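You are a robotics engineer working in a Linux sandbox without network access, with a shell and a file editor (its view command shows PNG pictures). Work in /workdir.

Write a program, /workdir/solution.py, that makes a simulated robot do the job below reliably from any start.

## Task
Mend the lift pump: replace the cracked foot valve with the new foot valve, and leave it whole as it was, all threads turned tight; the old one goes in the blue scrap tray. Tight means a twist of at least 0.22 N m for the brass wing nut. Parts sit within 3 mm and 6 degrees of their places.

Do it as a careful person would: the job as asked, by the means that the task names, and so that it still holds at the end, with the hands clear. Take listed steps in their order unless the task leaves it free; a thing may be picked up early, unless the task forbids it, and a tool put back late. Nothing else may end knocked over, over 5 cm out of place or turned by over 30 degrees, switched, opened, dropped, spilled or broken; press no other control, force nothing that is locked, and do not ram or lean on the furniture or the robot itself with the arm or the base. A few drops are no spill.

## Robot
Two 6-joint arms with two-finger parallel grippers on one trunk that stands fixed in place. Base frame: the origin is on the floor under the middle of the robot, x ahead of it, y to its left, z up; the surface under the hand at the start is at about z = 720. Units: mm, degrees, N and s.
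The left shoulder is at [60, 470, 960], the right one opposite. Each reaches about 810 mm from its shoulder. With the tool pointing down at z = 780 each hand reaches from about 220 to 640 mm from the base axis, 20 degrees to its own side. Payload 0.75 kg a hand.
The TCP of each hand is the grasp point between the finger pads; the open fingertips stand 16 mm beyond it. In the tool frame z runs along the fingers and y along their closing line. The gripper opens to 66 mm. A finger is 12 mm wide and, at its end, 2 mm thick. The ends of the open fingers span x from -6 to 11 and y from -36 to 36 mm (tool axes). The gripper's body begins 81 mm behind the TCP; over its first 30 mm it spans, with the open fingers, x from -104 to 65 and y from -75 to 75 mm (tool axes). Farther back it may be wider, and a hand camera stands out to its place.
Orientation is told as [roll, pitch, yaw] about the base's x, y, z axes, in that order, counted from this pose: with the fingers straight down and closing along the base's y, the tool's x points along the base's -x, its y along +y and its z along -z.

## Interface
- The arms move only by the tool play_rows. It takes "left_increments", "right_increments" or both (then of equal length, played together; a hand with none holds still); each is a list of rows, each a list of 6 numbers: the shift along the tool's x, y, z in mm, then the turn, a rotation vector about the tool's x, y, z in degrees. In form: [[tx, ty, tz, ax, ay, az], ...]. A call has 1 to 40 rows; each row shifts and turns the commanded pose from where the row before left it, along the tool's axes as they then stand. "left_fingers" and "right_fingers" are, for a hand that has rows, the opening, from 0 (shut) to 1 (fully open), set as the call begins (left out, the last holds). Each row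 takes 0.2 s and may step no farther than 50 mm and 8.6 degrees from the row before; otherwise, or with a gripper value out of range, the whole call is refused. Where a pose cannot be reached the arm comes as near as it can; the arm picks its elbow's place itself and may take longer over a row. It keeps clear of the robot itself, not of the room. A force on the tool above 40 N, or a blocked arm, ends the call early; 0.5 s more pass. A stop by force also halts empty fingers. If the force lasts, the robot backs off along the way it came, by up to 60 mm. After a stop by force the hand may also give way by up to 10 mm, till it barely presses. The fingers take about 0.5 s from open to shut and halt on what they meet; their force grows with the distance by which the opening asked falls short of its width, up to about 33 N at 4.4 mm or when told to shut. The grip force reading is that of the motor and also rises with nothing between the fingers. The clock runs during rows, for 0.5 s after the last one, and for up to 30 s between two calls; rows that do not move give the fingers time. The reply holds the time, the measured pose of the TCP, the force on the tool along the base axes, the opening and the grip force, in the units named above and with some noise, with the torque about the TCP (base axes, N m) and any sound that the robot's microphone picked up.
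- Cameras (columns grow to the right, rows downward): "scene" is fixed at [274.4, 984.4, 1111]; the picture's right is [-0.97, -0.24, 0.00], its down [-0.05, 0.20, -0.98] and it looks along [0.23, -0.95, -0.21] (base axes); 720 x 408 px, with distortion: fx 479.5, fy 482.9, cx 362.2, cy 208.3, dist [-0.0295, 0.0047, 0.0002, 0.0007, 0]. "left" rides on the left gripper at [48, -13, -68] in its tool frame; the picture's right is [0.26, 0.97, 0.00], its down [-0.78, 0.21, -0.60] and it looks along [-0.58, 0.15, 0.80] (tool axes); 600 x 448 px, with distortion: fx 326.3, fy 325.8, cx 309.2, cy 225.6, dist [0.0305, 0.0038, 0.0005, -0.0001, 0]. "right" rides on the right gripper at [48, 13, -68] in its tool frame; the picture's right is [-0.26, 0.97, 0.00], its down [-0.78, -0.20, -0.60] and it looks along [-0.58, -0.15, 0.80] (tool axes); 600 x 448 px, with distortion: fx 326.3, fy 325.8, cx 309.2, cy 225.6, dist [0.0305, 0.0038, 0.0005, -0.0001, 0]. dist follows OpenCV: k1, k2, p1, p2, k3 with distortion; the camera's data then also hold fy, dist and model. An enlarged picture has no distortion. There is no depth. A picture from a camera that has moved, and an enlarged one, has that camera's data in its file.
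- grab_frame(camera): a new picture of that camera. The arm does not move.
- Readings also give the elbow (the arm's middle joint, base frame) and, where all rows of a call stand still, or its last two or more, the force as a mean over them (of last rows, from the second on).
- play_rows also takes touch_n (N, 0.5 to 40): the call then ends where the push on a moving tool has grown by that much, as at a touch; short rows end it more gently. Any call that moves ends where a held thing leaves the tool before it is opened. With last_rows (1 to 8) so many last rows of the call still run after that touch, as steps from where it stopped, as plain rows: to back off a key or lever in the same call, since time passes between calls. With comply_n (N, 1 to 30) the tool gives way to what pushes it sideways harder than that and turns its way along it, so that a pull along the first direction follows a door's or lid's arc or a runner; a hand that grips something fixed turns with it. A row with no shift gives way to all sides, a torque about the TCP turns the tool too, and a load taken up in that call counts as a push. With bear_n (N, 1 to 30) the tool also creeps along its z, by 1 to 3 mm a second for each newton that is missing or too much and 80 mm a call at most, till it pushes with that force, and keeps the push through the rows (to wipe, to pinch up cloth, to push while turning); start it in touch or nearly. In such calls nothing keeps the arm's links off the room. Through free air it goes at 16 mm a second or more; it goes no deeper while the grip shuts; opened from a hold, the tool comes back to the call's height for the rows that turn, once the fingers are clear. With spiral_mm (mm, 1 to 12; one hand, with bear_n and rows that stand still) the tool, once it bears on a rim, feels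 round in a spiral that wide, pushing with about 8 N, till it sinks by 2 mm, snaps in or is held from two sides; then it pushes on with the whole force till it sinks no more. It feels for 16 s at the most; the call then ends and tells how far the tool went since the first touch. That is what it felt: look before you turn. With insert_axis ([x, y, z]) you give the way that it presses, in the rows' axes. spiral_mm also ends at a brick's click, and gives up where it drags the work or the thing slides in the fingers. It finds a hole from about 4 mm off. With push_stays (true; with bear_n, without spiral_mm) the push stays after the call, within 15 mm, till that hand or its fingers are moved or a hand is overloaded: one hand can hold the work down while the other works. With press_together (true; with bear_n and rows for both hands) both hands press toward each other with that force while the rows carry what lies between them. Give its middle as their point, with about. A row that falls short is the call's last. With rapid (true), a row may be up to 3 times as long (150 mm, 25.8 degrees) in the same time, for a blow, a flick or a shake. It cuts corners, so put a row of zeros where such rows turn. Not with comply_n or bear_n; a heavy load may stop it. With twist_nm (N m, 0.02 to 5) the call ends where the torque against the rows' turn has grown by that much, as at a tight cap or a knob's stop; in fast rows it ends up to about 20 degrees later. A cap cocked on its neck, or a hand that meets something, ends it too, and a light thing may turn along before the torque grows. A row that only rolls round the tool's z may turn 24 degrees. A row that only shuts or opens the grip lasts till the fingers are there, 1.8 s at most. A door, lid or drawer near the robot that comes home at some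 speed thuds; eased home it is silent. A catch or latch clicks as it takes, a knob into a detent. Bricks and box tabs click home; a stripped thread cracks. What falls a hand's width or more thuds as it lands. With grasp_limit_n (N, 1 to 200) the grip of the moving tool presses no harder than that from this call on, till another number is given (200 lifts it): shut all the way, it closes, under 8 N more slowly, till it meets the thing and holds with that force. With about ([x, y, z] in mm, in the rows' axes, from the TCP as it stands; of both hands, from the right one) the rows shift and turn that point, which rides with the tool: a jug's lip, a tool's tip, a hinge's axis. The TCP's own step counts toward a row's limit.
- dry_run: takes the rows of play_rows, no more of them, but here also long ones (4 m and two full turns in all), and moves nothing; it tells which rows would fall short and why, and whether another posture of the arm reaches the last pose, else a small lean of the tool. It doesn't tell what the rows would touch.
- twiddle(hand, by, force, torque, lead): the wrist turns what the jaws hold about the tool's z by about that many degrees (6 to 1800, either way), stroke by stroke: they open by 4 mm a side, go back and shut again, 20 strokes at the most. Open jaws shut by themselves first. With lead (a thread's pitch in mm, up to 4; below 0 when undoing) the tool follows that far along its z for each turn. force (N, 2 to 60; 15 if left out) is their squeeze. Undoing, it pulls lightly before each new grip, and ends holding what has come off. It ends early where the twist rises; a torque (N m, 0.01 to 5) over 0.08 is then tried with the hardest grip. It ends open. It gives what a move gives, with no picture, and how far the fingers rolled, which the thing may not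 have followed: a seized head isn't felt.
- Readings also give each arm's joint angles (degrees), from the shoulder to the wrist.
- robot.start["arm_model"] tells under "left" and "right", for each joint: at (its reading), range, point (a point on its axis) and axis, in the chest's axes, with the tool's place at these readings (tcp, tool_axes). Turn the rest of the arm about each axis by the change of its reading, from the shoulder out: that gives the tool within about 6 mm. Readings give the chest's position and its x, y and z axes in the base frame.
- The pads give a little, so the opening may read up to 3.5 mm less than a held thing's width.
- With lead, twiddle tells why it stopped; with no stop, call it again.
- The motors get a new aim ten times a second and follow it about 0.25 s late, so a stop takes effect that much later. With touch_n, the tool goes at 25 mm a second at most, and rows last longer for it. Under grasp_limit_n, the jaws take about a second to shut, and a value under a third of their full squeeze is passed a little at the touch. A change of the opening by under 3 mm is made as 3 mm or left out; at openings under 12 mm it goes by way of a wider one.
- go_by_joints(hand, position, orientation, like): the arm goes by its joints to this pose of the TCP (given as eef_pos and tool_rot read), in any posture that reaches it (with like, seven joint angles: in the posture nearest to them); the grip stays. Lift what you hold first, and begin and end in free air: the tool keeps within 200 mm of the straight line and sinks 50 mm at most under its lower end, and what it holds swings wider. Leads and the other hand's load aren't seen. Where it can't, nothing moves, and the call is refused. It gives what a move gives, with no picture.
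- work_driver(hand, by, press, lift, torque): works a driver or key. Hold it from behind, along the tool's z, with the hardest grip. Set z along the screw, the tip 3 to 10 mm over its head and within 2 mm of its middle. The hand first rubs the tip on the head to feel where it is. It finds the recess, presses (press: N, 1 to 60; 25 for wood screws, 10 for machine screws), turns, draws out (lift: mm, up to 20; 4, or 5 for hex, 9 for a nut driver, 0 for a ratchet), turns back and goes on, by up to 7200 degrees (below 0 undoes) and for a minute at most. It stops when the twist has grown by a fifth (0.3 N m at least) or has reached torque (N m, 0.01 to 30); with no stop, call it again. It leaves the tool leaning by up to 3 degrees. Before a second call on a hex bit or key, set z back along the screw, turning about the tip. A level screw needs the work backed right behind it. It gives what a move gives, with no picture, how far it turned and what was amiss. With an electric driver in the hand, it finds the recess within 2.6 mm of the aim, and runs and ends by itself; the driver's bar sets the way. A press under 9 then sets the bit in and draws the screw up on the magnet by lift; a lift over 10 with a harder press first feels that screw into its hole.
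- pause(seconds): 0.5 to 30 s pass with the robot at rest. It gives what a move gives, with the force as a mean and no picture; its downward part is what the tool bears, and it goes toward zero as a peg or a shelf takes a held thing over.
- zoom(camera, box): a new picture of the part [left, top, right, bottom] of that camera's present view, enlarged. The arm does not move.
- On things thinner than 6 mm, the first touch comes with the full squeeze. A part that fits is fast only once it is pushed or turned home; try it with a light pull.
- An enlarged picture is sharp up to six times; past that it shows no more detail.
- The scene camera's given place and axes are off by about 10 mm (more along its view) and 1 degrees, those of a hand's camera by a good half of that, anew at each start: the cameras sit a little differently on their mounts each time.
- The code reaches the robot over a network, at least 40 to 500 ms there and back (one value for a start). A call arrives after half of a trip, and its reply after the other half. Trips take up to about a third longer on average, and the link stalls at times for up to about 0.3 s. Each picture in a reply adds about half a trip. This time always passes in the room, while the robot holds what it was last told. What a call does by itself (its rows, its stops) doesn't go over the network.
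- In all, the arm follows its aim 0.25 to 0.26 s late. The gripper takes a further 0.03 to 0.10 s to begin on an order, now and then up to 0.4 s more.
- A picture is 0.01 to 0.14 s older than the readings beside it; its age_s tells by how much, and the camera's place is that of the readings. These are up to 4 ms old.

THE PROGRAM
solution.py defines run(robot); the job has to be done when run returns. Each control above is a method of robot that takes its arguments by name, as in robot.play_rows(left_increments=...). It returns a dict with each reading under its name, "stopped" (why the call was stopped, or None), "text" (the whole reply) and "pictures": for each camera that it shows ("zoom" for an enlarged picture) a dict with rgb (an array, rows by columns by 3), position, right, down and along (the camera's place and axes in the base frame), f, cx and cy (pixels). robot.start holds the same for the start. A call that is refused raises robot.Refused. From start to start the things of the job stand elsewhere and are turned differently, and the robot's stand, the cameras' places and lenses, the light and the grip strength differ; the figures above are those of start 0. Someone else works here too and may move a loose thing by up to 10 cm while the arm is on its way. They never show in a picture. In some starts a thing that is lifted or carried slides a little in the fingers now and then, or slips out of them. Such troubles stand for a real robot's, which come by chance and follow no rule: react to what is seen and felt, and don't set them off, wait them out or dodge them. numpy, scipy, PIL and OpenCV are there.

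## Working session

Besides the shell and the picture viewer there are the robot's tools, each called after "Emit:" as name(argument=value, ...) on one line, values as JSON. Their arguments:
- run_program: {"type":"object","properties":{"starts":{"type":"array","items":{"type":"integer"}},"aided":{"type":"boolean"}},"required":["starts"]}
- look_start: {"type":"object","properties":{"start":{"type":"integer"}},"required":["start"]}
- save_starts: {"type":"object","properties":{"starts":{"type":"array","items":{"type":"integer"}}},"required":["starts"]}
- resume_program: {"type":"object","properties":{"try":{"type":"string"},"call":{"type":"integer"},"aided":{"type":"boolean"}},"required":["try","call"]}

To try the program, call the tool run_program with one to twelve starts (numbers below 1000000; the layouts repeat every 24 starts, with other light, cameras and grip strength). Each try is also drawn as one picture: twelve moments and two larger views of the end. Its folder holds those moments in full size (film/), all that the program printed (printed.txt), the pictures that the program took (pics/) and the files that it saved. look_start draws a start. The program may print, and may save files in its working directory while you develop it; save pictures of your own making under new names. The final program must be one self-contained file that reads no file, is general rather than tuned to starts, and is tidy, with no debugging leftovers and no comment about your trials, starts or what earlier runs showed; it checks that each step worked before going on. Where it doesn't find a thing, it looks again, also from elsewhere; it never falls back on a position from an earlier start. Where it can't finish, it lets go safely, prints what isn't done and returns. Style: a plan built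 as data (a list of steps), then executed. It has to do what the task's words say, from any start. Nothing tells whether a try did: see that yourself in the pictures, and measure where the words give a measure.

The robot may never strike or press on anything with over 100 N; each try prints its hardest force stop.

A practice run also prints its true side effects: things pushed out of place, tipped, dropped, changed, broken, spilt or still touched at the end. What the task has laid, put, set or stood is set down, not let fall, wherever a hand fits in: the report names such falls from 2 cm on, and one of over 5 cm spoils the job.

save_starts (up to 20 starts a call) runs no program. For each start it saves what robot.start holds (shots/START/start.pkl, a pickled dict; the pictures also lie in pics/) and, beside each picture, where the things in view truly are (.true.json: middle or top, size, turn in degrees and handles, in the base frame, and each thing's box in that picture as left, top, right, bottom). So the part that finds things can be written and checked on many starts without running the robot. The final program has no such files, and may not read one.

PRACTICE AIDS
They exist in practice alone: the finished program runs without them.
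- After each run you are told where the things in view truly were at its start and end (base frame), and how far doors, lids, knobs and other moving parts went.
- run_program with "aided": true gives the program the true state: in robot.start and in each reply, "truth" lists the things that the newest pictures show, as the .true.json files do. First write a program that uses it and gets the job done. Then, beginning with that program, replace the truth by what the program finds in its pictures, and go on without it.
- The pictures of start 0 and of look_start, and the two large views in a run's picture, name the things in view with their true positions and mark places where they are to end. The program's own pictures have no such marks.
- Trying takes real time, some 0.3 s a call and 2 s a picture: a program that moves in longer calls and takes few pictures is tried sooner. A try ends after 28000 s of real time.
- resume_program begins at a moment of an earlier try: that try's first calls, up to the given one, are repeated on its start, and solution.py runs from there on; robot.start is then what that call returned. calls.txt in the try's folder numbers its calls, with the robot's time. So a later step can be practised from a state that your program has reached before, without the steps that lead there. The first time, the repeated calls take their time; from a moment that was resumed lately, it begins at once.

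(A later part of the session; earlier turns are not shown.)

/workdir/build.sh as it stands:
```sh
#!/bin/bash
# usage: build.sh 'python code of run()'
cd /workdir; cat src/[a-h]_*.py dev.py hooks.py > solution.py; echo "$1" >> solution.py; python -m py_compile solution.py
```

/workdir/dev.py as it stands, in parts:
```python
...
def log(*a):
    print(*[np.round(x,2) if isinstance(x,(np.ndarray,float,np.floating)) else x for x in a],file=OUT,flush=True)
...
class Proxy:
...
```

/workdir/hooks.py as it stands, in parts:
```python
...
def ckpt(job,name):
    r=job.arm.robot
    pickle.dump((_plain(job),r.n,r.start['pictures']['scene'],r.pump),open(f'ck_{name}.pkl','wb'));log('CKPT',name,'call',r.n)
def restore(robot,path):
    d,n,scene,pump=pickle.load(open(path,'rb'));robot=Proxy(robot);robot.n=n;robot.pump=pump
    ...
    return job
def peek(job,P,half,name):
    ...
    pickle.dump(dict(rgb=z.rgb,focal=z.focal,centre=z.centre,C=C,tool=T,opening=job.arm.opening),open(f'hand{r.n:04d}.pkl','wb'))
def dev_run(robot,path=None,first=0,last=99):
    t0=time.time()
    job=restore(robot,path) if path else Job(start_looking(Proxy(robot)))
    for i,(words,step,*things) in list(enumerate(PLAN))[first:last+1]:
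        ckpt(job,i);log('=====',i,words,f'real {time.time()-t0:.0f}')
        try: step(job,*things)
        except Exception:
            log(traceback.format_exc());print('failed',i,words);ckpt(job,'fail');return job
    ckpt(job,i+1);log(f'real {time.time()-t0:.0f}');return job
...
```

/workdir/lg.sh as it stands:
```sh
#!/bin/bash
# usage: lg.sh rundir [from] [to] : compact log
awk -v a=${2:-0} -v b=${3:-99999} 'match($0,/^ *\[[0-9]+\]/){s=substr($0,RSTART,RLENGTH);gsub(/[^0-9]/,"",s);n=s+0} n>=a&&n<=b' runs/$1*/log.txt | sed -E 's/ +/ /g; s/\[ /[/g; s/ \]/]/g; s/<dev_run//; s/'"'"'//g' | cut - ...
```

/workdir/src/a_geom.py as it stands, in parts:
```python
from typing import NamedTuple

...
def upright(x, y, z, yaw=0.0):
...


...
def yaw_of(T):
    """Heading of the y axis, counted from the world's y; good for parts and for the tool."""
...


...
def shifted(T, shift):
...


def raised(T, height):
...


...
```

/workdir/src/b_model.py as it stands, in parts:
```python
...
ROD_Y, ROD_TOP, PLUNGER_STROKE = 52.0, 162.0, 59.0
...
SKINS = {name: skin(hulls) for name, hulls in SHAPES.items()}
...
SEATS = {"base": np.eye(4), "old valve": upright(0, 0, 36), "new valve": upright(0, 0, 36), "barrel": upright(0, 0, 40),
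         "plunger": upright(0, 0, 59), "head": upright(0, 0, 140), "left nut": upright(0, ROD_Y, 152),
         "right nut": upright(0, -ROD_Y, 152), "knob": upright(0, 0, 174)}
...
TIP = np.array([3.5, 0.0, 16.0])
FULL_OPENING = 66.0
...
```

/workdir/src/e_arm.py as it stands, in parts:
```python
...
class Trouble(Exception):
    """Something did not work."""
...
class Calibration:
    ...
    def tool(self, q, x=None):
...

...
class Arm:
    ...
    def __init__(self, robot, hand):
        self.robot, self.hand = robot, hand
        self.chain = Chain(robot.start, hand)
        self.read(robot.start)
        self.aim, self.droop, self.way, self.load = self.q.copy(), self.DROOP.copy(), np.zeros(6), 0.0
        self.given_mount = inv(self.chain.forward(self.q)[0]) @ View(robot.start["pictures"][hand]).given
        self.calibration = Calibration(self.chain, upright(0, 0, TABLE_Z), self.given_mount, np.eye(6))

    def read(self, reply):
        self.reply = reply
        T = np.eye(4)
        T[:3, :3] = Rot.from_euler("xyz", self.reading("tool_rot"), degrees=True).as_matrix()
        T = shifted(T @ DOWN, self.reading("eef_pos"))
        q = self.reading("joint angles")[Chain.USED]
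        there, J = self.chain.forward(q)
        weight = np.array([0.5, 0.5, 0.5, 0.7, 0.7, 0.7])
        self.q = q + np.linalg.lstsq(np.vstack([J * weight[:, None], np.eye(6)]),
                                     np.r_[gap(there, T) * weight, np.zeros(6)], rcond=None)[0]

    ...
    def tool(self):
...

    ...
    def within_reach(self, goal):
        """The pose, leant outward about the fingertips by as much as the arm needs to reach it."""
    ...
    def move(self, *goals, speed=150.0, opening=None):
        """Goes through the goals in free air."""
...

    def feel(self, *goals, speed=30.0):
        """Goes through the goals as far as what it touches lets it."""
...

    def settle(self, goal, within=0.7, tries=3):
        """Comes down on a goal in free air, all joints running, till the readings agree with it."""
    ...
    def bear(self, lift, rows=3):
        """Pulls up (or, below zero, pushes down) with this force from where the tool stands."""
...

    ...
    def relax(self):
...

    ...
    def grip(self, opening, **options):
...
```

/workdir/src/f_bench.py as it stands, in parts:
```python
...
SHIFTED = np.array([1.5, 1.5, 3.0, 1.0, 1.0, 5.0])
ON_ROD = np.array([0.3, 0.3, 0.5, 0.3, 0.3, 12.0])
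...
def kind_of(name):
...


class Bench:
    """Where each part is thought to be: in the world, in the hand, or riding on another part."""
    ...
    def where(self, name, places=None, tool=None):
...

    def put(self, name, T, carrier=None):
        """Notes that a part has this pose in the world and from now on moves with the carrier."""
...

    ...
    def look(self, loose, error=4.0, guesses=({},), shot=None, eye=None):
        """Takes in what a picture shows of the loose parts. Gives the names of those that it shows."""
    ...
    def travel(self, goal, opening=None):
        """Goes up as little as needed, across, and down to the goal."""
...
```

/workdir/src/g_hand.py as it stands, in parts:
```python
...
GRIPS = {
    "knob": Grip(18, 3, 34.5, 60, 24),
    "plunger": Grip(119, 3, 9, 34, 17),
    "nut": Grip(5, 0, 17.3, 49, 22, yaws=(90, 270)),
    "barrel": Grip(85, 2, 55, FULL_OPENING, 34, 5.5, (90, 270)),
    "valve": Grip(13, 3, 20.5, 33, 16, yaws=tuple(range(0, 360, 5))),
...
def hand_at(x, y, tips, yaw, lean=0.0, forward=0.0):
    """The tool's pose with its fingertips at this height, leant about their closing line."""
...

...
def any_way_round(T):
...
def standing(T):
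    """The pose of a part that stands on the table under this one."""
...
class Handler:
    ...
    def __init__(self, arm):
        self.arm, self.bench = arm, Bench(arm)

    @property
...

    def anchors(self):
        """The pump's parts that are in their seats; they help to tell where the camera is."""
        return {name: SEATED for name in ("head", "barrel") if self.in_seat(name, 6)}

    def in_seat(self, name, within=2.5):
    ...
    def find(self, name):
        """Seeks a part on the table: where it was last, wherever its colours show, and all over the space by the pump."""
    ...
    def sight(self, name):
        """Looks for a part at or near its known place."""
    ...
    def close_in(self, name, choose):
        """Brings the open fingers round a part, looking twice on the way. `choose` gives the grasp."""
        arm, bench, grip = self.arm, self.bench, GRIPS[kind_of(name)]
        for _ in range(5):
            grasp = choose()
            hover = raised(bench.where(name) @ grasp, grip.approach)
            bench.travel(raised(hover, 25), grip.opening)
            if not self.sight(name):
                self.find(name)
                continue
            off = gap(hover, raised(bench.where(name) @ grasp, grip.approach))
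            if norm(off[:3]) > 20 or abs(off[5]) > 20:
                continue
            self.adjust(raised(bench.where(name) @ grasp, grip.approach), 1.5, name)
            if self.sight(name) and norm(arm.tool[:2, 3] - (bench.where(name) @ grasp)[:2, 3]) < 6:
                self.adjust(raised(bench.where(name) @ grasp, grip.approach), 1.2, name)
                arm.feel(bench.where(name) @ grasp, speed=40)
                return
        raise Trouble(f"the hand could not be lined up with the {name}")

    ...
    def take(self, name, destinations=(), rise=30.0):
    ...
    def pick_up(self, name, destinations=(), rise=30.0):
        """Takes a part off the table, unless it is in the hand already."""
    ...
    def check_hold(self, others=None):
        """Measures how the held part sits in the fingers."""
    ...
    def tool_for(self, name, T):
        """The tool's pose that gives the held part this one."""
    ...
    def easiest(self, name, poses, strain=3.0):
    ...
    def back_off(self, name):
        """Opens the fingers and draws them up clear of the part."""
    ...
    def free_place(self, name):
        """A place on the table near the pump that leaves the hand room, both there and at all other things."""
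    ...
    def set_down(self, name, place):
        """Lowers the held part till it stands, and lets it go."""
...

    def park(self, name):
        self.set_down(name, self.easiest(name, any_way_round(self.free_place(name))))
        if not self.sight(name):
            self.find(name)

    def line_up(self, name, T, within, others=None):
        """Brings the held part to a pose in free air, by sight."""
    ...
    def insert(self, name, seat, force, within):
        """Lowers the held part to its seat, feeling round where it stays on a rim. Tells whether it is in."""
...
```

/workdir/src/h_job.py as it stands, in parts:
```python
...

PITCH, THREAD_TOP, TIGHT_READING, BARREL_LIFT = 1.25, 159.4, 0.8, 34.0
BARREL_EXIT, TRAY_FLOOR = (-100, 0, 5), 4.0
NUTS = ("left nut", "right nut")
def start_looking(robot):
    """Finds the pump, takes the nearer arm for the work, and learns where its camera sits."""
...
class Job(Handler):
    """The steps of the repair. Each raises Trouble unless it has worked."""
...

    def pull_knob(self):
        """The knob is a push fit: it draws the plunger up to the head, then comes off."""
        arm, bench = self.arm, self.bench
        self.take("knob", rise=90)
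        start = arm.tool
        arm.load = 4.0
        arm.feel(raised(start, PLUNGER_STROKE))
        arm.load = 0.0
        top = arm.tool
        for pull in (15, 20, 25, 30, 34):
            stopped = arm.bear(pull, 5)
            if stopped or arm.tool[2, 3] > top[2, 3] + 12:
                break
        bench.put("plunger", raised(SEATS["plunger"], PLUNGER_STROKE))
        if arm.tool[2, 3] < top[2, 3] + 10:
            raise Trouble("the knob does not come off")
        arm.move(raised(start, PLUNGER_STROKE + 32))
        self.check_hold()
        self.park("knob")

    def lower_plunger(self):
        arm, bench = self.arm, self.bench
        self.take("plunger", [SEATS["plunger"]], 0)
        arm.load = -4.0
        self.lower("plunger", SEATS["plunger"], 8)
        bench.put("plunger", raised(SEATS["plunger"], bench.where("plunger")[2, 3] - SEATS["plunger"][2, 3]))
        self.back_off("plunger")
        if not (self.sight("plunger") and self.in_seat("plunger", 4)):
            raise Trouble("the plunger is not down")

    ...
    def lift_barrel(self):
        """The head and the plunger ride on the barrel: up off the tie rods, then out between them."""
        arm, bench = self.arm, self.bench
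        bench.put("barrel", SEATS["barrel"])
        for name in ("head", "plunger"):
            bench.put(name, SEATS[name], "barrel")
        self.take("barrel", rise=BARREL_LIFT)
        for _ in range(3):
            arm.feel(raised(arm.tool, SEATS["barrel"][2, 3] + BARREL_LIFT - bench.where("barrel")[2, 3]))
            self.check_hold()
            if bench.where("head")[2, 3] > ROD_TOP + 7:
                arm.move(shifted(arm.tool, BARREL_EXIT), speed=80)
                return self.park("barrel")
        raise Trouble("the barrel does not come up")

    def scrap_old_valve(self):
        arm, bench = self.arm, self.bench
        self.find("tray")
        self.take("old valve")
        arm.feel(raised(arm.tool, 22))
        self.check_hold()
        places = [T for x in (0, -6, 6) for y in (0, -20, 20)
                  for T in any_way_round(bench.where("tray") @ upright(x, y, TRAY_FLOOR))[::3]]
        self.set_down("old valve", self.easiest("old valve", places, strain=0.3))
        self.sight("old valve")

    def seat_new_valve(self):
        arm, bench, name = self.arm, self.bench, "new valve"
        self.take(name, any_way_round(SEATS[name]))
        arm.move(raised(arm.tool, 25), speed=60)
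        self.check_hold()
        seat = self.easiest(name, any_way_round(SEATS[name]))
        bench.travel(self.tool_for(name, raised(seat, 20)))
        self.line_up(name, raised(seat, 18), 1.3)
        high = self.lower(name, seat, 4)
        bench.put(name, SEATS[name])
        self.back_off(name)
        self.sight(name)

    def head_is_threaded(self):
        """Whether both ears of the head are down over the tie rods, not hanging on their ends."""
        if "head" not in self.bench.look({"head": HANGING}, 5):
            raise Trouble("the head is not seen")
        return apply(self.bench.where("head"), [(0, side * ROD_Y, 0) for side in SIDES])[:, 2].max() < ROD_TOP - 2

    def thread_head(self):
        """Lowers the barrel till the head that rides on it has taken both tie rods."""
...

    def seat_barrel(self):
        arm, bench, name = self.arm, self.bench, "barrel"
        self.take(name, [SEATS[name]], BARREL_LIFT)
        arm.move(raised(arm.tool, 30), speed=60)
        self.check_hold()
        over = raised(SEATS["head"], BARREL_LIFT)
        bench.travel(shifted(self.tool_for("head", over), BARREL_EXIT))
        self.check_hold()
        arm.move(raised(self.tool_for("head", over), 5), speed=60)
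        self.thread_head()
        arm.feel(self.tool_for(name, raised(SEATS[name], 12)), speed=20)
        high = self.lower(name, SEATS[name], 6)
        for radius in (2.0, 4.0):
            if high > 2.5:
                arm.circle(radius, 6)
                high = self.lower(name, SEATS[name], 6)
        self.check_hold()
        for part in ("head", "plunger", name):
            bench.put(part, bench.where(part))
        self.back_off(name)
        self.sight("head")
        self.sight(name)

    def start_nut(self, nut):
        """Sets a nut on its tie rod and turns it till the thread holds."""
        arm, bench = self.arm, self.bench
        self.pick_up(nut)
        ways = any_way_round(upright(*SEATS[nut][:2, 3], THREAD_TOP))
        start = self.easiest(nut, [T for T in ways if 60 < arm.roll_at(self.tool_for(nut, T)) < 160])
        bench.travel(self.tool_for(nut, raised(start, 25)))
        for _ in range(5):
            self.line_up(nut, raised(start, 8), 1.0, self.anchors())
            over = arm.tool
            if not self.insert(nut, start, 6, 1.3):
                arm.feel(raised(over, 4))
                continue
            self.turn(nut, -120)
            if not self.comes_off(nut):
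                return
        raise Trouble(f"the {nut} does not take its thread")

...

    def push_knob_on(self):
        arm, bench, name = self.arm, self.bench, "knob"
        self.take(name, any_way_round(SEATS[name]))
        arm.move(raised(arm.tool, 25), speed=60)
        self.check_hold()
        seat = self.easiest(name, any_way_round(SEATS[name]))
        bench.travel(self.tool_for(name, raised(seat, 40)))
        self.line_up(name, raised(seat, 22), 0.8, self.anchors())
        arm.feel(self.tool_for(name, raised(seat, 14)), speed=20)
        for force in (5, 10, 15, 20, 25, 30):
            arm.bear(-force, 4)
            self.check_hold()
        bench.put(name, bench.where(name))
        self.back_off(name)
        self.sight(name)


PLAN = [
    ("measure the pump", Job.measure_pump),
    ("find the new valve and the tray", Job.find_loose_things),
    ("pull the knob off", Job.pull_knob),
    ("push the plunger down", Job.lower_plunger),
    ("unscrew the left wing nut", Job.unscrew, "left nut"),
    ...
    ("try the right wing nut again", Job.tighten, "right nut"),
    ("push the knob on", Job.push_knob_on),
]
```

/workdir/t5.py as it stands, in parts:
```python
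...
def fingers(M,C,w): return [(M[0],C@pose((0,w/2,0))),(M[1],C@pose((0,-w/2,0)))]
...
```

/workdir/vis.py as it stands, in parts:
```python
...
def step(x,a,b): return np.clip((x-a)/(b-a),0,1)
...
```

View /workdir/runs/023_start0/film.png

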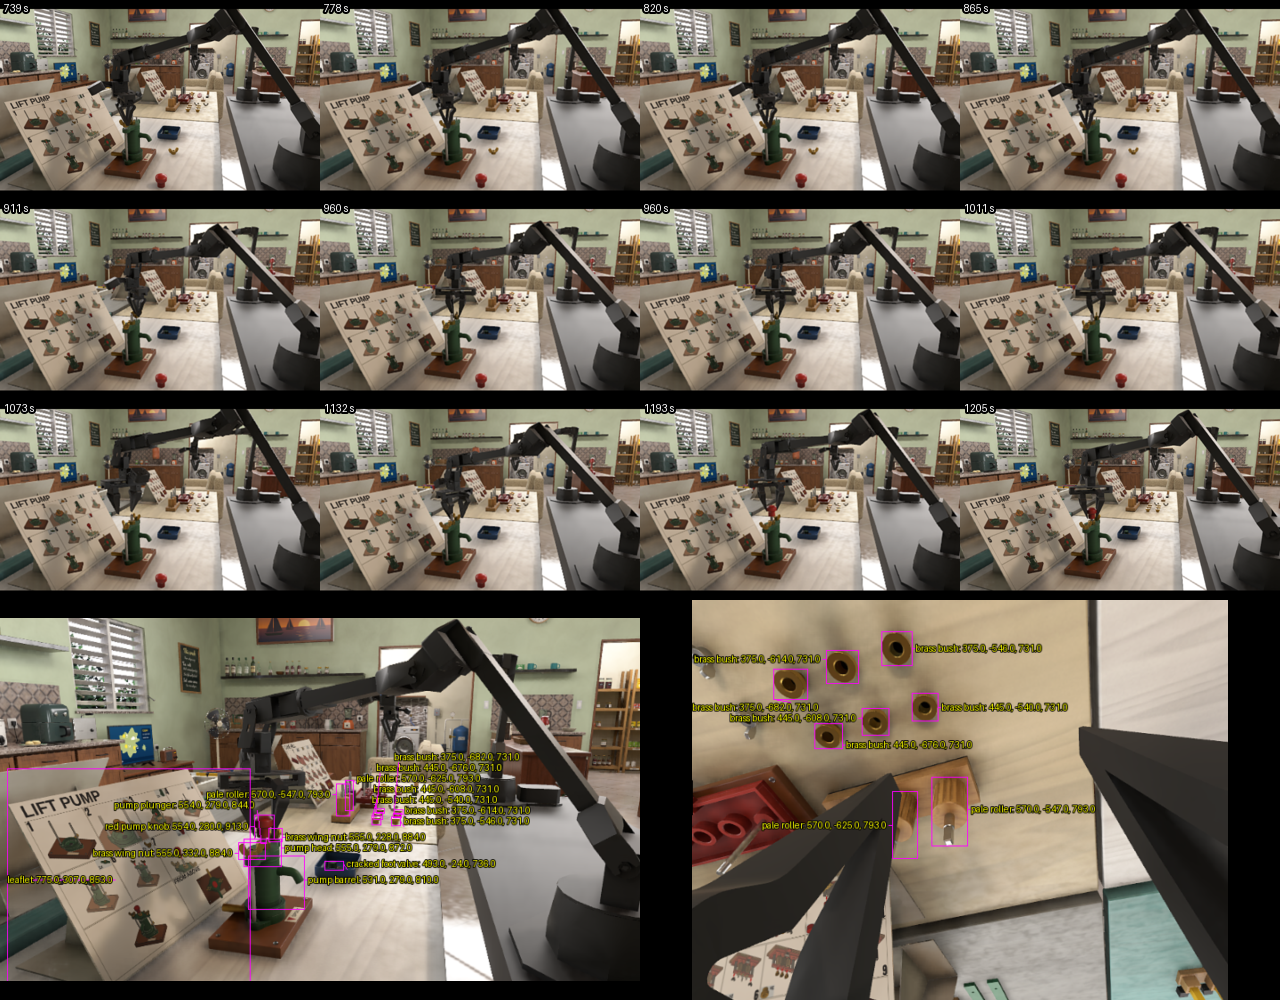

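```bash
cd /workdir && W=230 ./lg.sh 023 516 540 | grep -v "^ head\|^ barrel"; echo ......; W=230 ./lg.sh 023 680 | grep -v "^ head\|^ barrel"
```

```text
[516] t=888 grip<shut_on<take<pick_up tips [-134.29 -115.89 5.82] yaw -147 q6 -108 lean 0.1 lag [0.07 0.09 -0.18 0.53 -0.41 -0.25] F [-8 6 3] Tz 0.08 w 17.8
[517] t=890 move<pick_up<start_nut tips [-134.78 -114.96 33.21] yaw -147 q6 -108 lean 0.1 lag [0.02 -1.33 0.42 0.6 0.03 -0.21] F [9 -6 -6] Tz 0.02 w 17.8
[518] LOOK check_hold [right nut] cam [0. 0. -0.01 -0. -0. -0.] {right nut: (88, 52), base: (0, 0)} 0.1s
 right nut [-136.06 -115.96 27.83 121.25] tilt [1.31 -0.27] hold [-1.6 0.15 21.39] [0.88 0.84]
 truth brass wing nut [-134. -115.] z [27. 53.] yaw 121.0 tilt 1
[520] t=900 move<travel<start_nut tips [-1.59 -55.51 188.83] yaw 37 q6 62 lean 1.8 lag [-0.1 -0.61 0.66 0.14 -0.76 0.23] F [-16 8 -3] Tz -0.06 w 17.8
[521] LOOK check_hold [right nut, head, barrel, base] cam [-0.24 0.54 0.27 0.02 0.03 -0.] {right nut: (86, 64), head: (54, 51), barrel: (61, 60), base: (242, 214)} 0.2s
 right nut [-0.07 -54.21 183.28 -59.63] tilt [0.45 0.33] hold [-1.54 0.08 21.6] [0.94 1.]
 truth brass wing nut [0. -55.] z [183. 209.] yaw -60.0 tilt 1
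[522] t=903 settle<adjust<line_up tips [-1.21 -55.05 172.02] yaw 41 q6 66 lean 1.4 lag [0.4 -0.46 1.29 0.37 -0.74 -0.37] F [-1 -1 3] Tz 0.1 w 17.8
[523] t=906 settle<adjust<line_up tips [-1.35 -54.05 172.24] yaw 41 q6 66 lean 1.3 lag [0.32 -0.36 0.98 0.38 -0.44 -0.5] F [3 -1 3] Tz 0.06 w 17.8
[524] t=908 settle<adjust<line_up tips [-1.85 -53.74 172.68] yaw 41 q6 66 lean 1.6 lag [0.31 -0.42 1.03 0.19 -0.62 -0.32] F [0 0 2] Tz 0.1 w 17.8
[525] LOOK check_hold [right nut, head, barrel, base] cam [-0.17 0.2 0.08 0.07 0.02 -0.01] {right nut: (85, 63), head: (54, 51), barrel: (71, 70), base: (252, 225)} 0.3s
 right nut [-0.59 -52.52 166.8 -55.44] tilt [0.17 0.03] hold [-1.75 0.1 21.85] [1.1 0.98]
 truth brass wing nut [-1. -54.] z [167. 193.] yaw -55.0 tilt 1
[526] t=911 feel<lower<insert tips [-0.7 -53.81 167.93] yaw 41 q6 66 lean 1.4 lag [0.32 -0.42 1.55 0.3 -0.94 -0.27] F [4 -1 5] Tz 0.06 w 17.8
[527] t=912 bear<lower<insert<start_nut tips [-0.8 -52.26 165.11] yaw 41 q6 66 lean 1.6 lag [0.08 0.18 1.18 0.02 -0.29 0.07] F [-11 6 4] Tz 0.07 w 17.8
[528] LOOK check_hold [right nut, head, barrel, base] cam [-0.1 0.02 0.2 0.07 0.01 0.] {right nut: (86, 63), head: (47, 46), barrel: (75, 72), base: (263, 235)} 0.3s
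 right nut [0.36 -50.93 159.36 -54.57] tilt [-0.04 -0.28] hold [-1.81 0.2 21.51] [1.4 1.02]
 truth brass wing nut [0. -52.] z [159. 184.] yaw -54.0 tilt 0
[529] t=914 roll<turn<start_nut tips [-0.94 -51.67 163.74] yaw -78 q6 -53 lean 1.9 lag [0.1 -0.11 1.48 0.42 -0.59 -0.74] F [0 0 8] Tz 0.08 w 17.8
[530] t=916 bear<relax<comes_off<start_nut tips [-1.12 -51.73 163.86] yaw -79 q6 -54 lean 2.0 lag [-0.02 -1.18 0.65 0.08 -0.55 0.26] F [-17 7 -6] Tz -0.12 w 17.8
[531] t=917 bear<comes_off<start_nut tips [-1.16 -51.71 163.94] yaw -78 q6 -53 lean 2.1 lag [-0.02 -2.84 -0.16 0.28 -0.61 -0.21] F [-10 4 -14] Tz 0.08 w 17.8
[532] t=918 bear<relax<comes_off<start_nut tips [-1.21 -51.69 163.99] yaw -78 q6 -53 lean 2.1 lag [-0.05 -1.1 0.49 0.17 -0.38 -0.05] F [-15 7 -7] Tz 0.05 w 17.8
CKPT 13 call 532
===== 13 screw the right wing nut tight real 195
[533] t=919 bear<relax<regrip<tighten tips [-1.21 -51.69 163.99] yaw -78 q6 -53 lean 2.1 lag [-0.02 -1.13 0.53 0.1 -0.4 -0.04] F [-15 8 -7] Tz 0.06 w 17.8
[534] t=921 grip<regrip<tighten tips [-1.75 -50.64 164.67] yaw -78 q6 -53 lean 2.4 lag [0.01 -1.11 0.62 0.21 -0.75 -0.04] F [-11 4 -3] Tz 0.05 w 48.6
[535] t=923 roll<regrip<tighten tips [-0.2 -50.22 163.48] yaw 96 q6 121 lean 1.7 lag [0.04 -1.09 0.35 0.05 -0.03 0.59] F [12 -6 1] Tz -0.04 w 48.6
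[536] LOOK sight_nut [right nut, head, barrel, base] cam [0.14 -1.29 -0.6 -0.3 -0.13 0.07] {right nut: (92, 76), head: (130, 122), barrel: (40, 38), base: (145, 132)} 1.2s
 right nut [-0. -51.76 159.16 -175.26] tilt [0. 0.04]
 truth brass wing nut [0. -52.] z [159. 184.] yaw -175.0 tilt 0
[537] t=926 grip<shut_on<regrip<tighten tips [-0.3 -51.21 163.41] yaw 96 q6 121 lean 2.0 lag [0. -1.11 0.4 0.07 -0.17 -0.02] F [-6 2 0] Tz 0.0 w 17.8
[538] t=929 roll<turn<tighten tips [-0.97 -52.21 163.26] yaw -84 q6 -58 lean 1.6 lag [-0.13 -1.1 0.36 0.13 0.09 -0.53] F [3 -4 1] Tz 0.1 w 17.8
[539] t=930 bear<relax<regrip<tighten tips [-0.97 -52.3 163.27] yaw -84 q6 -58 lean 1.6 lag [-0.02 -1.13 0.54 0.1 -0.4 -0.04] F [-5 1 0] Tz 0.11 w 17.8
[540] t=931 grip<regrip<tighten tips [-1.28 -51.66 163.26] yaw -84 q6 -58 lean 1.7 lag [-0.02 -1.13 0.52 0.2 -0.53 -0.05] F [-3 2 -2] Tz 0.04 w 49.0
......
[680] LOOK check_hold [knob, base] cam [-0.07 0.03 -0.02 -0.04 0.01 -0.02] {knob: (112, 91), base: (62, 56)} 0.1s
 knob [-141.39 117.15 27.16 -0.23] tilt [0.39 0.46] hold [4.04 0.11 33.79] [-0.85 0.41]
 truth red pump knob [-139. 116.] z [26. 64.] yaw 0.0 tilt 0
[681] t=1173 move<travel<push_knob_on tips [3. 1.46 228.48] yaw -55 q6 -35 lean 0.8 lag [0.2 0.54 -0.39 0.05 -0.39 -1.01] F [-16 6 -4] Tz 0.04 w 34.3
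[682] LOOK check_hold [knob, head, barrel, base] cam [0.12 0.38 0.65 0.19 -0.17 0.02] {knob: (111, 97), head: (94, 87), barrel: (19, 15), base: (130, 116)} 0.2s
 knob [0.99 4.64 210.42 -54.77] tilt [0.43 -1.] hold [4.07 0.06 33.65] [-0.61 0.31]
 truth red pump knob [1. 4.] z [210. 248.] yaw -54.0 tilt 1
[683] t=1176 settle<adjust<line_up tips [3.44 0.46 211.97] yaw -55 q6 -34 lean 1.0 lag [0.22 0.84 0.07 0.2 -0.18 -0.94] F [1 0 4] Tz 0.08 w 34.3
[684] t=1179 settle<adjust<line_up tips [2.52 -2.41 212.03] yaw -55 q6 -35 lean 0.5 lag [0.31 0.58 0.26 0.08 -0.33 -0.87] F [2 0 3] Tz 0.05 w 34.3
[685] t=1182 settle<adjust<line_up tips [1.68 -2.55 213.21] yaw -55 q6 -35 lean 0.4 lag [0.35 0.51 0.35 0.06 -0.58 -0.85] F [-1 0 2] Tz 0.07 w 34.3
[686] LOOK check_hold [knob, head, base] cam [0.09 -0.2 0.16 0.01 0.02 -0.01] {knob: (108, 98), head: (94, 84), barrel: (14, 13), base: (124, 113)} 0.4s
 knob [-0.44 1.03 195.39 -55.17] tilt [0.09 -0.4] hold [4.16 0.17 33.54] [-0.75 0.]
 truth red pump knob [-1. 0.] z [195. 232.] yaw -55.0 tilt 1
[687] t=1185 settle<adjust<line_up tips [1.74 -4.11 213.94] yaw -55 q6 -35 lean 0.7 lag [0.23 0.58 0.31 0.12 -0.54 -0.94] F [0 1 2] Tz 0.05 w 34.3
[688] t=1188 settle<adjust<line_up tips [2.86 -3.48 213.48] yaw -55 q6 -34 lean 0.9 lag [0.21 0.57 0.28 0.23 -0.32 -1.05] F [3 0 3] Tz 0.07 w 34.3
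[689] t=1190 settle<adjust<line_up tips [2.63 -3.13 213.62] yaw -55 q6 -34 lean 0.9 lag [0.33 0.47 0.47 0.03 -0.42 -1.14] F [3 0 3] Tz 0.11 w 34.3
[690] LOOK check_hold [knob, head, base] cam [0.03 0.01 0.01 -0.01 -0.04 -0.01] {knob: (109, 99), head: (91, 80), barrel: (11, 10), base: (113, 102)} 0.4s
 knob [0.51 0.08 195.98 -54.68] tilt [0.04 0.09] hold [4.16 0.2 33.59] [-0.83 -0.08]
 truth red pump knob [0. 0.] z [195. 233.] yaw -54.0 tilt 1
[691] t=1193 feel<push_knob_on tips [1.21 -3.9 200.62] yaw -55 q6 -35 lean 0.6 lag [0.21 0.27 -0.12 -0.18 0.09 -0.88] F [8 -3 2] Tz 0.06 w 34.3
[692] t=1194 bear<push_knob_on tips [0.53 -3.16 196.31] yaw -55 q6 -35 lean 0.4 lag [-0.02 0.95 0.2 -0.09 0.25 -0.62] F [2 0 2] Tz -0.02 w 34.3
[693] LOOK check_hold [knob, base] cam [-0.13 0.09 -0.08 0.01 -0. -0.] {knob: (109, 98), base: (117, 101)} 0.1s
 knob [-1.7 0.1 178.84 -55.75] tilt [0.29 -0.15] hold [4.09 0.23 33.56] [-0.57 -0.13]
 truth red pump knob [-2. 0.] z [178. 215.] yaw -55.0 tilt 0
[694] t=1196 bear<push_knob_on tips [0.41 -3.03 193.32] yaw -56 q6 -35 lean 0.3 lag [-0.04 1.59 0.68 -0.24 0.32 -0.59] F [-4 1 7] Tz 0.1 w 34.3
[695] LOOK check_hold [knob, base] cam [-0.14 0.01 -0.03 -0.03 0.01 -0.] {knob: (117, 107), base: (121, 105)} 0.1s
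 knob [-1.51 -0.02 175.79 -56.1] tilt [-0.37 0.49] hold [3.71 0.28 33.56] [0.35 -0.22]
 truth red pump knob [-2. 0.] z [175. 213.] yaw -55.0 tilt 1
[696] t=1198 bear<push_knob_on tips [0.5 -3.11 193.05] yaw -56 q6 -36 lean 0.4 lag [-0.12 2.48 1.03 -0.19 0.33 -0.76] F [-2 -1 16] Tz 0.05 w 34.3
[697] LOOK check_hold [knob, base] cam [-0.1 -0.01 -0.06 0.02 -0.01 -0.01] {knob: (114, 102), base: (119, 103)} 0.1s
 knob [-1.34 0.05 175.52 -56.48] tilt [-0.8 0.29] hold [3.73 0.32 33.54] [0.35 -0.31]
 truth red pump knob [-2. 0.] z [174. 213.] yaw -56.0 tilt 1
 [698] play_rows: heard: snap
[698] t=1200 bear<push_knob_on tips [0.58 -3.17 192.03] yaw -56 q6 -36 lean 0.7 lag [-0.1 2.96 1.44 -0.34 0.37 -0.82] F [12 -5 23] Tz 0.12 w 34.3
[699] LOOK check_hold [knob, base] cam [-0.04 -0.03 -0.06 0.02 0.01 0.01] {knob: (113, 103), base: (119, 102)} 0.1s
 knob [-1.24 0.18 174.67 -57.05] tilt [-0.76 -0.02] hold [3.85 0.25 33.35] [-0.01 -0.13]
 truth red pump knob [-2. 0.] z [174. 212.] yaw -56.0 tilt 1
[700] t=1203 bear<push_knob_on tips [0.72 -2.98 190.4] yaw -56 q6 -36 lean 1.0 lag [-0.12 3.47 1.82 -0.31 0.4 -0.66] F [13 -5 28] Tz 0.0 w 34.3
[701] LOOK check_hold [knob, base] cam [-0.02 0.06 -0. -0.02 -0.01 -0.01] {knob: (111, 95), base: (115, 100)} 0.1s
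 knob [-1.04 0.27 174.55 -57.54] tilt [-0.29 -0.67] hold [3.88 0.12 31.88] [-0.83 0.25]
 truth red pump knob [-1. 0.] z [174. 211.] yaw -56.0 tilt 0
[702] t=1205 bear<push_knob_on tips [-1.42 0.42 175.95] yaw -56 q6 -36 lean 1.2 lag [-0.05 3.09 1.43 0.09 0.72 -0.83] F [12 -5 22] Tz -0.04 w 30.4
[703] LOOK check_hold [base] cam [0.02 -0.04 0.07 -0.03 0.05 0.03] {knob: (80, 19), base: (151, 134)} 0.2s
 truth red pump knob [-1. 0.] z [174. 211.] yaw -55.0 tilt 1
[704] LOOK check_hold [base] cam [-0.01 -0.03 0. -0.01 0.01 0.01] {knob: (68, 14), base: (149, 135)} 0.3s
 truth red pump knob [-1. 0.] z [174. 211.] yaw -55.0 tilt 1
Traceback (most recent call last):
 File "solution.py", line 1657, in dev_run
 try: step(job,*things)
 ~~~~^^^^^^^^^^^^^
 File "solution.py", line 1521, in push_knob_on
 self.check_hold()
 ~~~~~~~~~~~~~~~^^
 File "solution.py", line 1144, in check_hold
 raise Trouble(f"the {name} is not in the fingers as it should be")
<run_path>.Trouble: the knob is not in the fingers as it should be

CKPT fail call 704
```

```bash
cd /workdir
python - <<'E'
p='src/e_arm.py';s=open(p).read()
s=s.replace('''        self.read(robot.start)
        self.aim,''','''        self.heard = []
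        self.read(robot.start)
        self.aim,''')
s=s.replace('''        self.reply = reply
''','''        self.reply = reply
        self.heard += re.findall(r"heard: (.*)", reply["text"])
''')
open(p,'w').write(s)
p='src/a_geom.py';s=open(p).read()
s=s.replace('from typing import','import re\nfrom typing import')
open(p,'w').write(s)

p='src/h_job.py';s=open(p).read()
a=s.index('    def push_knob_on');b=s.index('PLAN = [')
s=s[:a]+'''    def put_knob_on(self):
        arm, bench, name = self.arm, self.bench, "knob"
        self.pick_up(name, any_way_round(SEATS[name]))
        seat = self.easiest(name, any_way_round(SEATS[name]))
        bench.travel(self.tool_for(name, raised(seat, 40)))
        arm.heard.clear()
        for _ in range(4):
            self.line_up(name, raised(seat, 22), 1.0, self.anchors())
            over = arm.tool
            if self.insert(name, seat, 8, 8):
                bench.put(name, bench.where(name))
                return self.back_off(name)
            arm.feel(over)
        raise Trouble("the knob does not go over the plunger's rod")

    def press_knob(self):
        """Presses on the knob with shut fingertips, harder and harder, till it snaps home."""
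        arm, bench = self.arm, self.bench
        tip = bench.where("knob")[2, 3] + SKINS["knob"][:, 2].max()
        top = arm.within_reach(hand_at(0, 0, tip, yaw_of(arm.tool), forward=TIP[0]))
        bench.travel(raised(top, 12), 0)
        arm.settle(raised(top, 8), 1.5)
        arm.feel(top, speed=20)
        for force in (8, 14, 20, 26, 31, 35):
            if any("snap" in sound for sound in arm.heard) or arm.bear(-force, 4):
                break
        arm.relax()
        arm.move(raised(top, 30), speed=60)
        arm.grip(FULL_OPENING)
        if not (self.sight("knob") and self.in_seat("knob", 2.5)):
            raise Trouble("the knob is not home")

    def inspect(self):
        """Looks the pump over from both sides, then the tray, and leaves the hand clear of all."""
        bench, parts = self.bench, ["barrel", "head", "knob", *NUTS]
        seen = set()
        for x, y, yaw in ((-90, -110, 60), (-60, 130, -75), (-130, 0, 0)):
            bench.travel(hand_at(x, y, 250, yaw))
            seen |= set(bench.look({name: ON_ROD if name in NUTS else SHIFTED for name in parts}))
        for name in parts:
            askew = name in ("barrel", "head") and abs(yaw_of(bench.where(name))) > 6
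            if name not in seen or askew or not self.in_seat(name, 3):
                raise Trouble(f"the {name} is not in its place")


'''+s[b:]
s=s.replace('''    ("push the knob on", Job.push_knob_on),
''','''    ("put the knob on the plunger", Job.put_knob_on),
    ("press the knob home", Job.press_knob),
    ("look the pump over", Job.inspect),
''')
open(p,'w').write(s)
E
./build.sh 'def run(robot):
    j=restore(robot,"/workdir/runs/023_start0/ck_16.pkl");j.arm.heard=[];ckpt(j,"a");dev_run(robot,"ck_a.pkl",16,18);log(list(j.arm.reply))'; grep CKPT runs/023*/log.txt
```

```text
CKPT 11 call 426
CKPT 12 call 509
CKPT 13 call 532
CKPT 14 call 620
CKPT 15 call 648
CKPT 16 call 667
CKPT fail call 704
```

Emit:
resume_program(try="023_start0", call=667, aided=true)

```text
start 0: the program ran to its end; ended at 1140 s after 1 calls; force stops 0; side effects: none; picture: runs/024_start0/film.png
truly, at the start (base frame, mm): new foot valve middle [396.0, 290.0, 732.0], turned -60.0 degrees; pump barrel middle [532.0, 280.0, 810.0], turned -90.0 degrees; pump plunger middle [555.0, 280.0, 844.0], turned -90.0 degrees; pump head middle [555.0, 280.0, 872.0], turned -90.0 degrees; brass wing nut middle [555.0, 332.0, 884.0], turned -90.0 degrees; brass wing nut middle [555.0, 228.0, 884.0], turned -90.0 degrees; red pump knob middle [555.0, 280.0, 913.0], turned -90.0 degrees; brass bush middle [375.0, -546.0, 731.0], turned -90.0 degrees; brass bush middle [445.0, -540.0, 731.0], turned -90.0 degrees; pale roller middle [570.0, -547.0, 793.0], turned -90.0 degrees; brass bush middle [375.0, -614.0, 731.0], turned -90.0 degrees; brass bush middle [445.0, -608.0, 731.0], turned -90.0 degrees; pale roller middle [570.0, -625.0, 793.0], turned -90.0 degrees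; brass bush middle [445.0, -676.0, 731.0], turned -90.0 degrees; brass bush middle [375.0, -682.0, 731.0], turned -90.0 degrees; roller holder middle [570.0, -625.0, 734.0], turned -90.0 degrees
truly, at the end (base frame, mm): new foot valve middle [554.0, 280.0, 767.0], turned -64.0 degrees; pump barrel middle [531.0, 279.0, 810.0], turned -90.0 degrees; pump plunger middle [554.0, 279.0, 845.0], turned -90.0 degrees; pump head middle [555.0, 279.0, 872.0], turned -90.0 degrees; brass wing nut middle [555.0, 332.0, 885.0], turned -94.0 degrees; brass wing nut middle [555.0, 228.0, 884.0], turned 157.0 degrees; red pump knob middle [417.0, 397.0, 738.0], turned -90.0 degrees; cracked foot valve middle [493.0, -24.0, 736.0], turned -107.0 degrees; leaflet middle [775.0, 307.0, 853.0], turned -95.0 degrees; brass bush middle [375.0, -546.0, 731.0], turned -90.0 degrees; brass bush middle [445.0, -540.0, 731.0], turned -90.0 degrees; pale roller middle [570.0, -547.0, 793.0], turned -90.0 degrees; brass bush middle [375.0, -614.0, 731.0], turned -90.0 degrees; brass bush middle [445.0, -608.0, 731.0], turned -90.0 degrees; pale roller middle [570.0, -625.0, 793.0], turned -90.0 degrees; brass bush middle [445.0, -676.0, 731.0], turned -90.0 degrees
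failed 16 put the knob on the plunger
```

```bash
cd /workdir; W=200 ./lg.sh 024 680 | grep -v "^ head\|^ barrel"
```

```text
(no output)
```

```bash
cd /workdir && cat runs/024*/log.txt | cut -c1-200; tail -5 runs/024*/calls.txt | cut -c1-300; sed -n 665,669p runs/023*/calls.txt | cut -c1-300
```

```text
CKPT a call 667
CKPT 16 call 667
===== 16 put the knob on the plunger real 0
[668] t=1139 move<travel<close_in tips [ 46.16  20.83 224.23] yaw -148 q6 -132 lean 1.4 lag [  8.15  -9.45  19.45   2.57 -10.26  88.02] F [-15   3  -4] Tz 0.04 w 49.0
Traceback (most recent call last):
  File "solution.py", line 1690, in dev_run
    try: step(job,*things)
         ~~~~^^^^^^^^^^^^^
  File "solution.py", line 1515, in put_knob_on
    self.pick_up(name, any_way_round(SEATS[name]))
    ~~~~~~~~~~~~^^^^^^^^^^^^^^^^^^^^^^^^^^^^^^^^^^
  File "solution.py", line 1131, in pick_up
    self.take(name, destinations, rise)
    ~~~~~~~~~^^^^^^^^^^^^^^^^^^^^^^^^^^
  File "solution.py", line 1124, in take
    self.close_in(name, lambda: self.choose_grasp(name, destinations, rise))
    ~~~~~~~~~~~~~^^^^^^^^^^^^^^^^^^^^^^^^^^^^^^^^^^^^^^^^^^^^^^^^^^^^^^^^^^^
  File "solution.py", line 1102, in close_in
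    bench.travel(raised(hover, 25), grip.opening)
    ~~~~~~~~~~~~^^^^^^^^^^^^^^^^^^^^^^^^^^^^^^^^^
  File "solution.py", line 944, in travel
    arm.move(up, speed=70)
    ~~~~~~~~^^^^^^^^^^^^^^
  File "solution.py", line 750, in move
    raise Trouble("the arm did not get to where it was sent")
<run_path>.Trouble: the arm did not get to where it was sent

CKPT fail call 668
['stopped', 'text', 'clock', 'left_eef_pos', 'left_tool_rot', 'left_ft_force', 'left_wrist_torque', 'left_grip_width', 'left_grasp_force', 'left_joint angles', 'left_elbow', 'right_eef_pos', 'right_to
664 1134.4 s play_rows
665 1135.9 s play_rows
666 1137.6 s play_rows
667 1137.8 s grab_frame
668 1139.4 s play_rows
665 1139.3 s play_rows
666 1141.0 s play_rows
667 1141.1 s grab_frame
668 1143.7 s play_rows
669 1148.5 s play_rows
```

```bash
cd /workdir && python - <<'E'
p='src/g_hand.py';s=open(p).read()
s=s.replace('''        self.arm, self.bench = arm, Bench(arm)
''','''        self.arm, self.bench, self.last = arm, Bench(arm), "knob"
''')
s=s.replace('''    def anchors(self):''','''    def on_table(self, name):
        return name != self.held and self.bench.where(name)[2, 3] < 10

    def anchors(self):''')
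s=s.replace('''        arm, bench, grip = self.arm, self.bench, GRIPS[kind_of(name)]
        for _ in range(5):
            grasp = choose()''','''        arm, bench, grip, self.last = self.arm, self.bench, GRIPS[kind_of(name)], name
        for _ in range(5):
            grasp = choose()''')
s=s.replace('''    def park(self, name):
        self.set_down(name, self.easiest(name, any_way_round(self.free_place(name))))
        if not self.sight(name):
''','''    def park(self, name):
        if self.held == name:
            self.set_down(name, self.easiest(name, any_way_round(self.free_place(name))))
        if not self.sight(name):
''')
s+='''
    def recover(self):
        """After a trouble: gets the hand clear and finds a part that has left the fingers."""
        arm, bench, name = self.arm, self.bench, self.held
        if name and abs(arm.opening - GRIPS[kind_of(name)].width) < 5:
            arm.feel(raised(arm.tool, 15))
            return
        if name:
            bench.put(name, standing(bench.where(name)))
        self.back_off(self.last)
        if name:
            self.find(name)
'''
open(p,'w').write(s)

p='src/h_job.py';s=open(p).read()
a=s.index('    def pull_knob');b=s.index('    def lower_plunger')
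s=s[:a]+'''    def pull_knob(self):
        """The knob is a push fit: it draws the plunger up to the head, then comes off."""
        arm, bench = self.arm, self.bench
        self.take("knob", rise=90)
        start = raised(arm.tool, SEATS["knob"][2, 3] - bench.where("knob")[2, 3])
        arm.load = 4.0
        arm.feel(raised(start, PLUNGER_STROKE))
        arm.load = 0.0
        top = arm.tool
        for pull in (15, 20, 25, 30, 34):
            stopped = arm.bear(pull, 5)
            if stopped or arm.tool[2, 3] > top[2, 3] + 12:
                break
        bench.put("plunger", raised(SEATS["plunger"], PLUNGER_STROKE))
        if arm.tool[2, 3] < top[2, 3] + 10:
            raise Trouble("the knob does not come off")
        arm.move(raised(start, PLUNGER_STROKE + 32))
        self.check_hold()

    def take_off(self, name, loosen, *things):
        """Frees a part from the pump, unless it is free already, and stands it on the table."""
        if self.held != name and not self.on_table(name):
            loosen(self, *things)
        self.park(name)

'''+s[b:]
s=s.replace('''                self.check_hold()
                return self.park(nut)''','''                return self.check_hold()''')
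s=s.replace('''                arm.move(shifted(arm.tool, BARREL_EXIT), speed=80)
                return self.park("barrel")''','''                return arm.move(shifted(arm.tool, BARREL_EXIT), speed=80)''')
a=s.index('    def scrap_old_valve');b=s.index('    def head_is_threaded')
s=s[:a]+'''    def scrap_old_valve(self):
        arm, bench, name = self.arm, self.bench, "old valve"
        if self.held != name:
            self.find("tray")
        self.pick_up(name)
        places = [T for x in (0, -6, 6) for y in (0, -20, 20)
                  for T in any_way_round(bench.where("tray") @ upright(x, y, TRAY_FLOOR))[::3]]
        self.set_down(name, self.easiest(name, places, strain=0.3))
        self.sight(name)

    def seat_new_valve(self):
        arm, bench, name = self.arm, self.bench, "new valve"
        self.pick_up(name, any_way_round(SEATS[name]))
        seat = self.easiest(name, any_way_round(SEATS[name]))
        bench.travel(self.tool_for(name, raised(seat, 20)))
        for _ in range(4):
            self.line_up(name, raised(seat, 18), 1.3)
            over = arm.tool
            if self.insert(name, seat, 4, 2.5):
                break
            arm.feel(over)
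        else:
            raise Trouble("the new valve does not go into its seat")
        bench.put(name, bench.where(name))
        self.back_off(name)
        if not (self.sight(name) and self.in_seat(name)):
            raise Trouble("the new valve is not in its seat")

'''+s[b:]
a=s.index('    def seat_barrel');b=s.index('    def start_nut')
s=s[:a]+'''    def seat_barrel(self):
        arm, bench, name = self.arm, self.bench, "barrel"
        self.pick_up(name, [SEATS[name]], BARREL_LIFT)
        over = raised(SEATS["head"], BARREL_LIFT)
        bench.travel(shifted(self.tool_for("head", over), BARREL_EXIT))
        self.check_hold()
        arm.move(raised(self.tool_for("head", over), 5), speed=60)
        self.thread_head()
        for _ in range(4):
            arm.feel(self.tool_for(name, raised(SEATS[name], 12)), speed=20)
            if self.insert(name, SEATS[name], 6, 2.5):
                break
        else:
            raise Trouble("the barrel does not go into its seat")
        for part in ("head", name):
            bench.put(part, bench.where(part))
        bench.put("plunger", SEATS["plunger"])
        self.back_off(name)
        if not all(self.sight(part) and self.in_seat(part) for part in ("head", name)):
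            raise Trouble("the barrel and its head are not down")

'''+s[b:]
a=s.index('PLAN = [')
s=s[:a]+'''PLAN = [
    ("measure the pump", Job.measure_pump),
    ("find the new valve and the tray", Job.find_loose_things),
    ("pull the knob off", Job.take_off, "knob", Job.pull_knob),
    ("push the plunger down", Job.lower_plunger),
    ("unscrew the left wing nut", Job.take_off, "left nut", Job.unscrew, "left nut"),
    ("unscrew the right wing nut", Job.take_off, "right nut", Job.unscrew, "right nut"),
    ("lift off the barrel with its head and plunger", Job.take_off, "barrel", Job.lift_barrel),
    ("lay the cracked valve in the tray", Job.scrap_old_valve),
    ("seat the new valve", Job.seat_new_valve),
    ("put the barrel back with its head and plunger", Job.seat_barrel),
    ("start the left wing nut", Job.start_nut, "left nut"),
    ("run the left wing nut down", Job.run_down, "left nut"),
    ("start the right wing nut", Job.start_nut, "right nut"),
    ("screw the right wing nut tight", Job.tighten, "right nut"),
    ("screw the left wing nut tight", Job.tighten, "left nut"),
    ("try the right wing nut again", Job.tighten, "right nut"),
    ("put the knob on the plunger", Job.put_knob_on),
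    ("press the knob home", Job.press_knob),
    ("look the pump over", Job.inspect),
]
'''
s=s.replace('PITCH, THREAD_TOP, TIGHT_READING, BARREL_LIFT = 1.25, 159.4, 0.8, 34.0','PITCH, THREAD_TOP, TIGHT_READING, BARREL_LIFT = 1.25, 159.4, 0.65, 34.0')
open(p,'w').write(s)

p='hooks.py';s=open(p).read()
a=s.index('def dev_run');b=s.index('RECORD=')
s=s[:a]+'''def dev_run(robot,path=None,first=0,last=99,tries=3):
    t0=time.time()
    job=restore(robot,path) if path else Job(start_looking(Proxy(robot)))
    for i,(words,step,*things) in list(enumerate(PLAN))[first:last+1]:
        ckpt(job,i);log('=====',i,words,f'real {time.time()-t0:.0f}')
        for k in range(tries):
            try:
                if k: job.recover()
                step(job,*things);break
            except Exception as e:
                log('TROUBLE',i,repr(e));log(traceback.format_exc());print('trouble',i,e);ckpt(job,f'fail{i}_{k}')
                try: peek(job,job.arm.tool[:3,3]*[1,1,0]+[0,0,110],170,'trouble')
                except Exception: pass
                if not isinstance(e,Trouble): return job
        else: print('failed',i,words);return job
    ckpt(job,i+1);log(f'real {time.time()-t0:.0f}');print('done');return job
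'''+'RECORD=False\n'
open(p,'w').write(s)
E
./build.sh 'def run(robot): dev_run(robot)'
```

```text
(no output)
```

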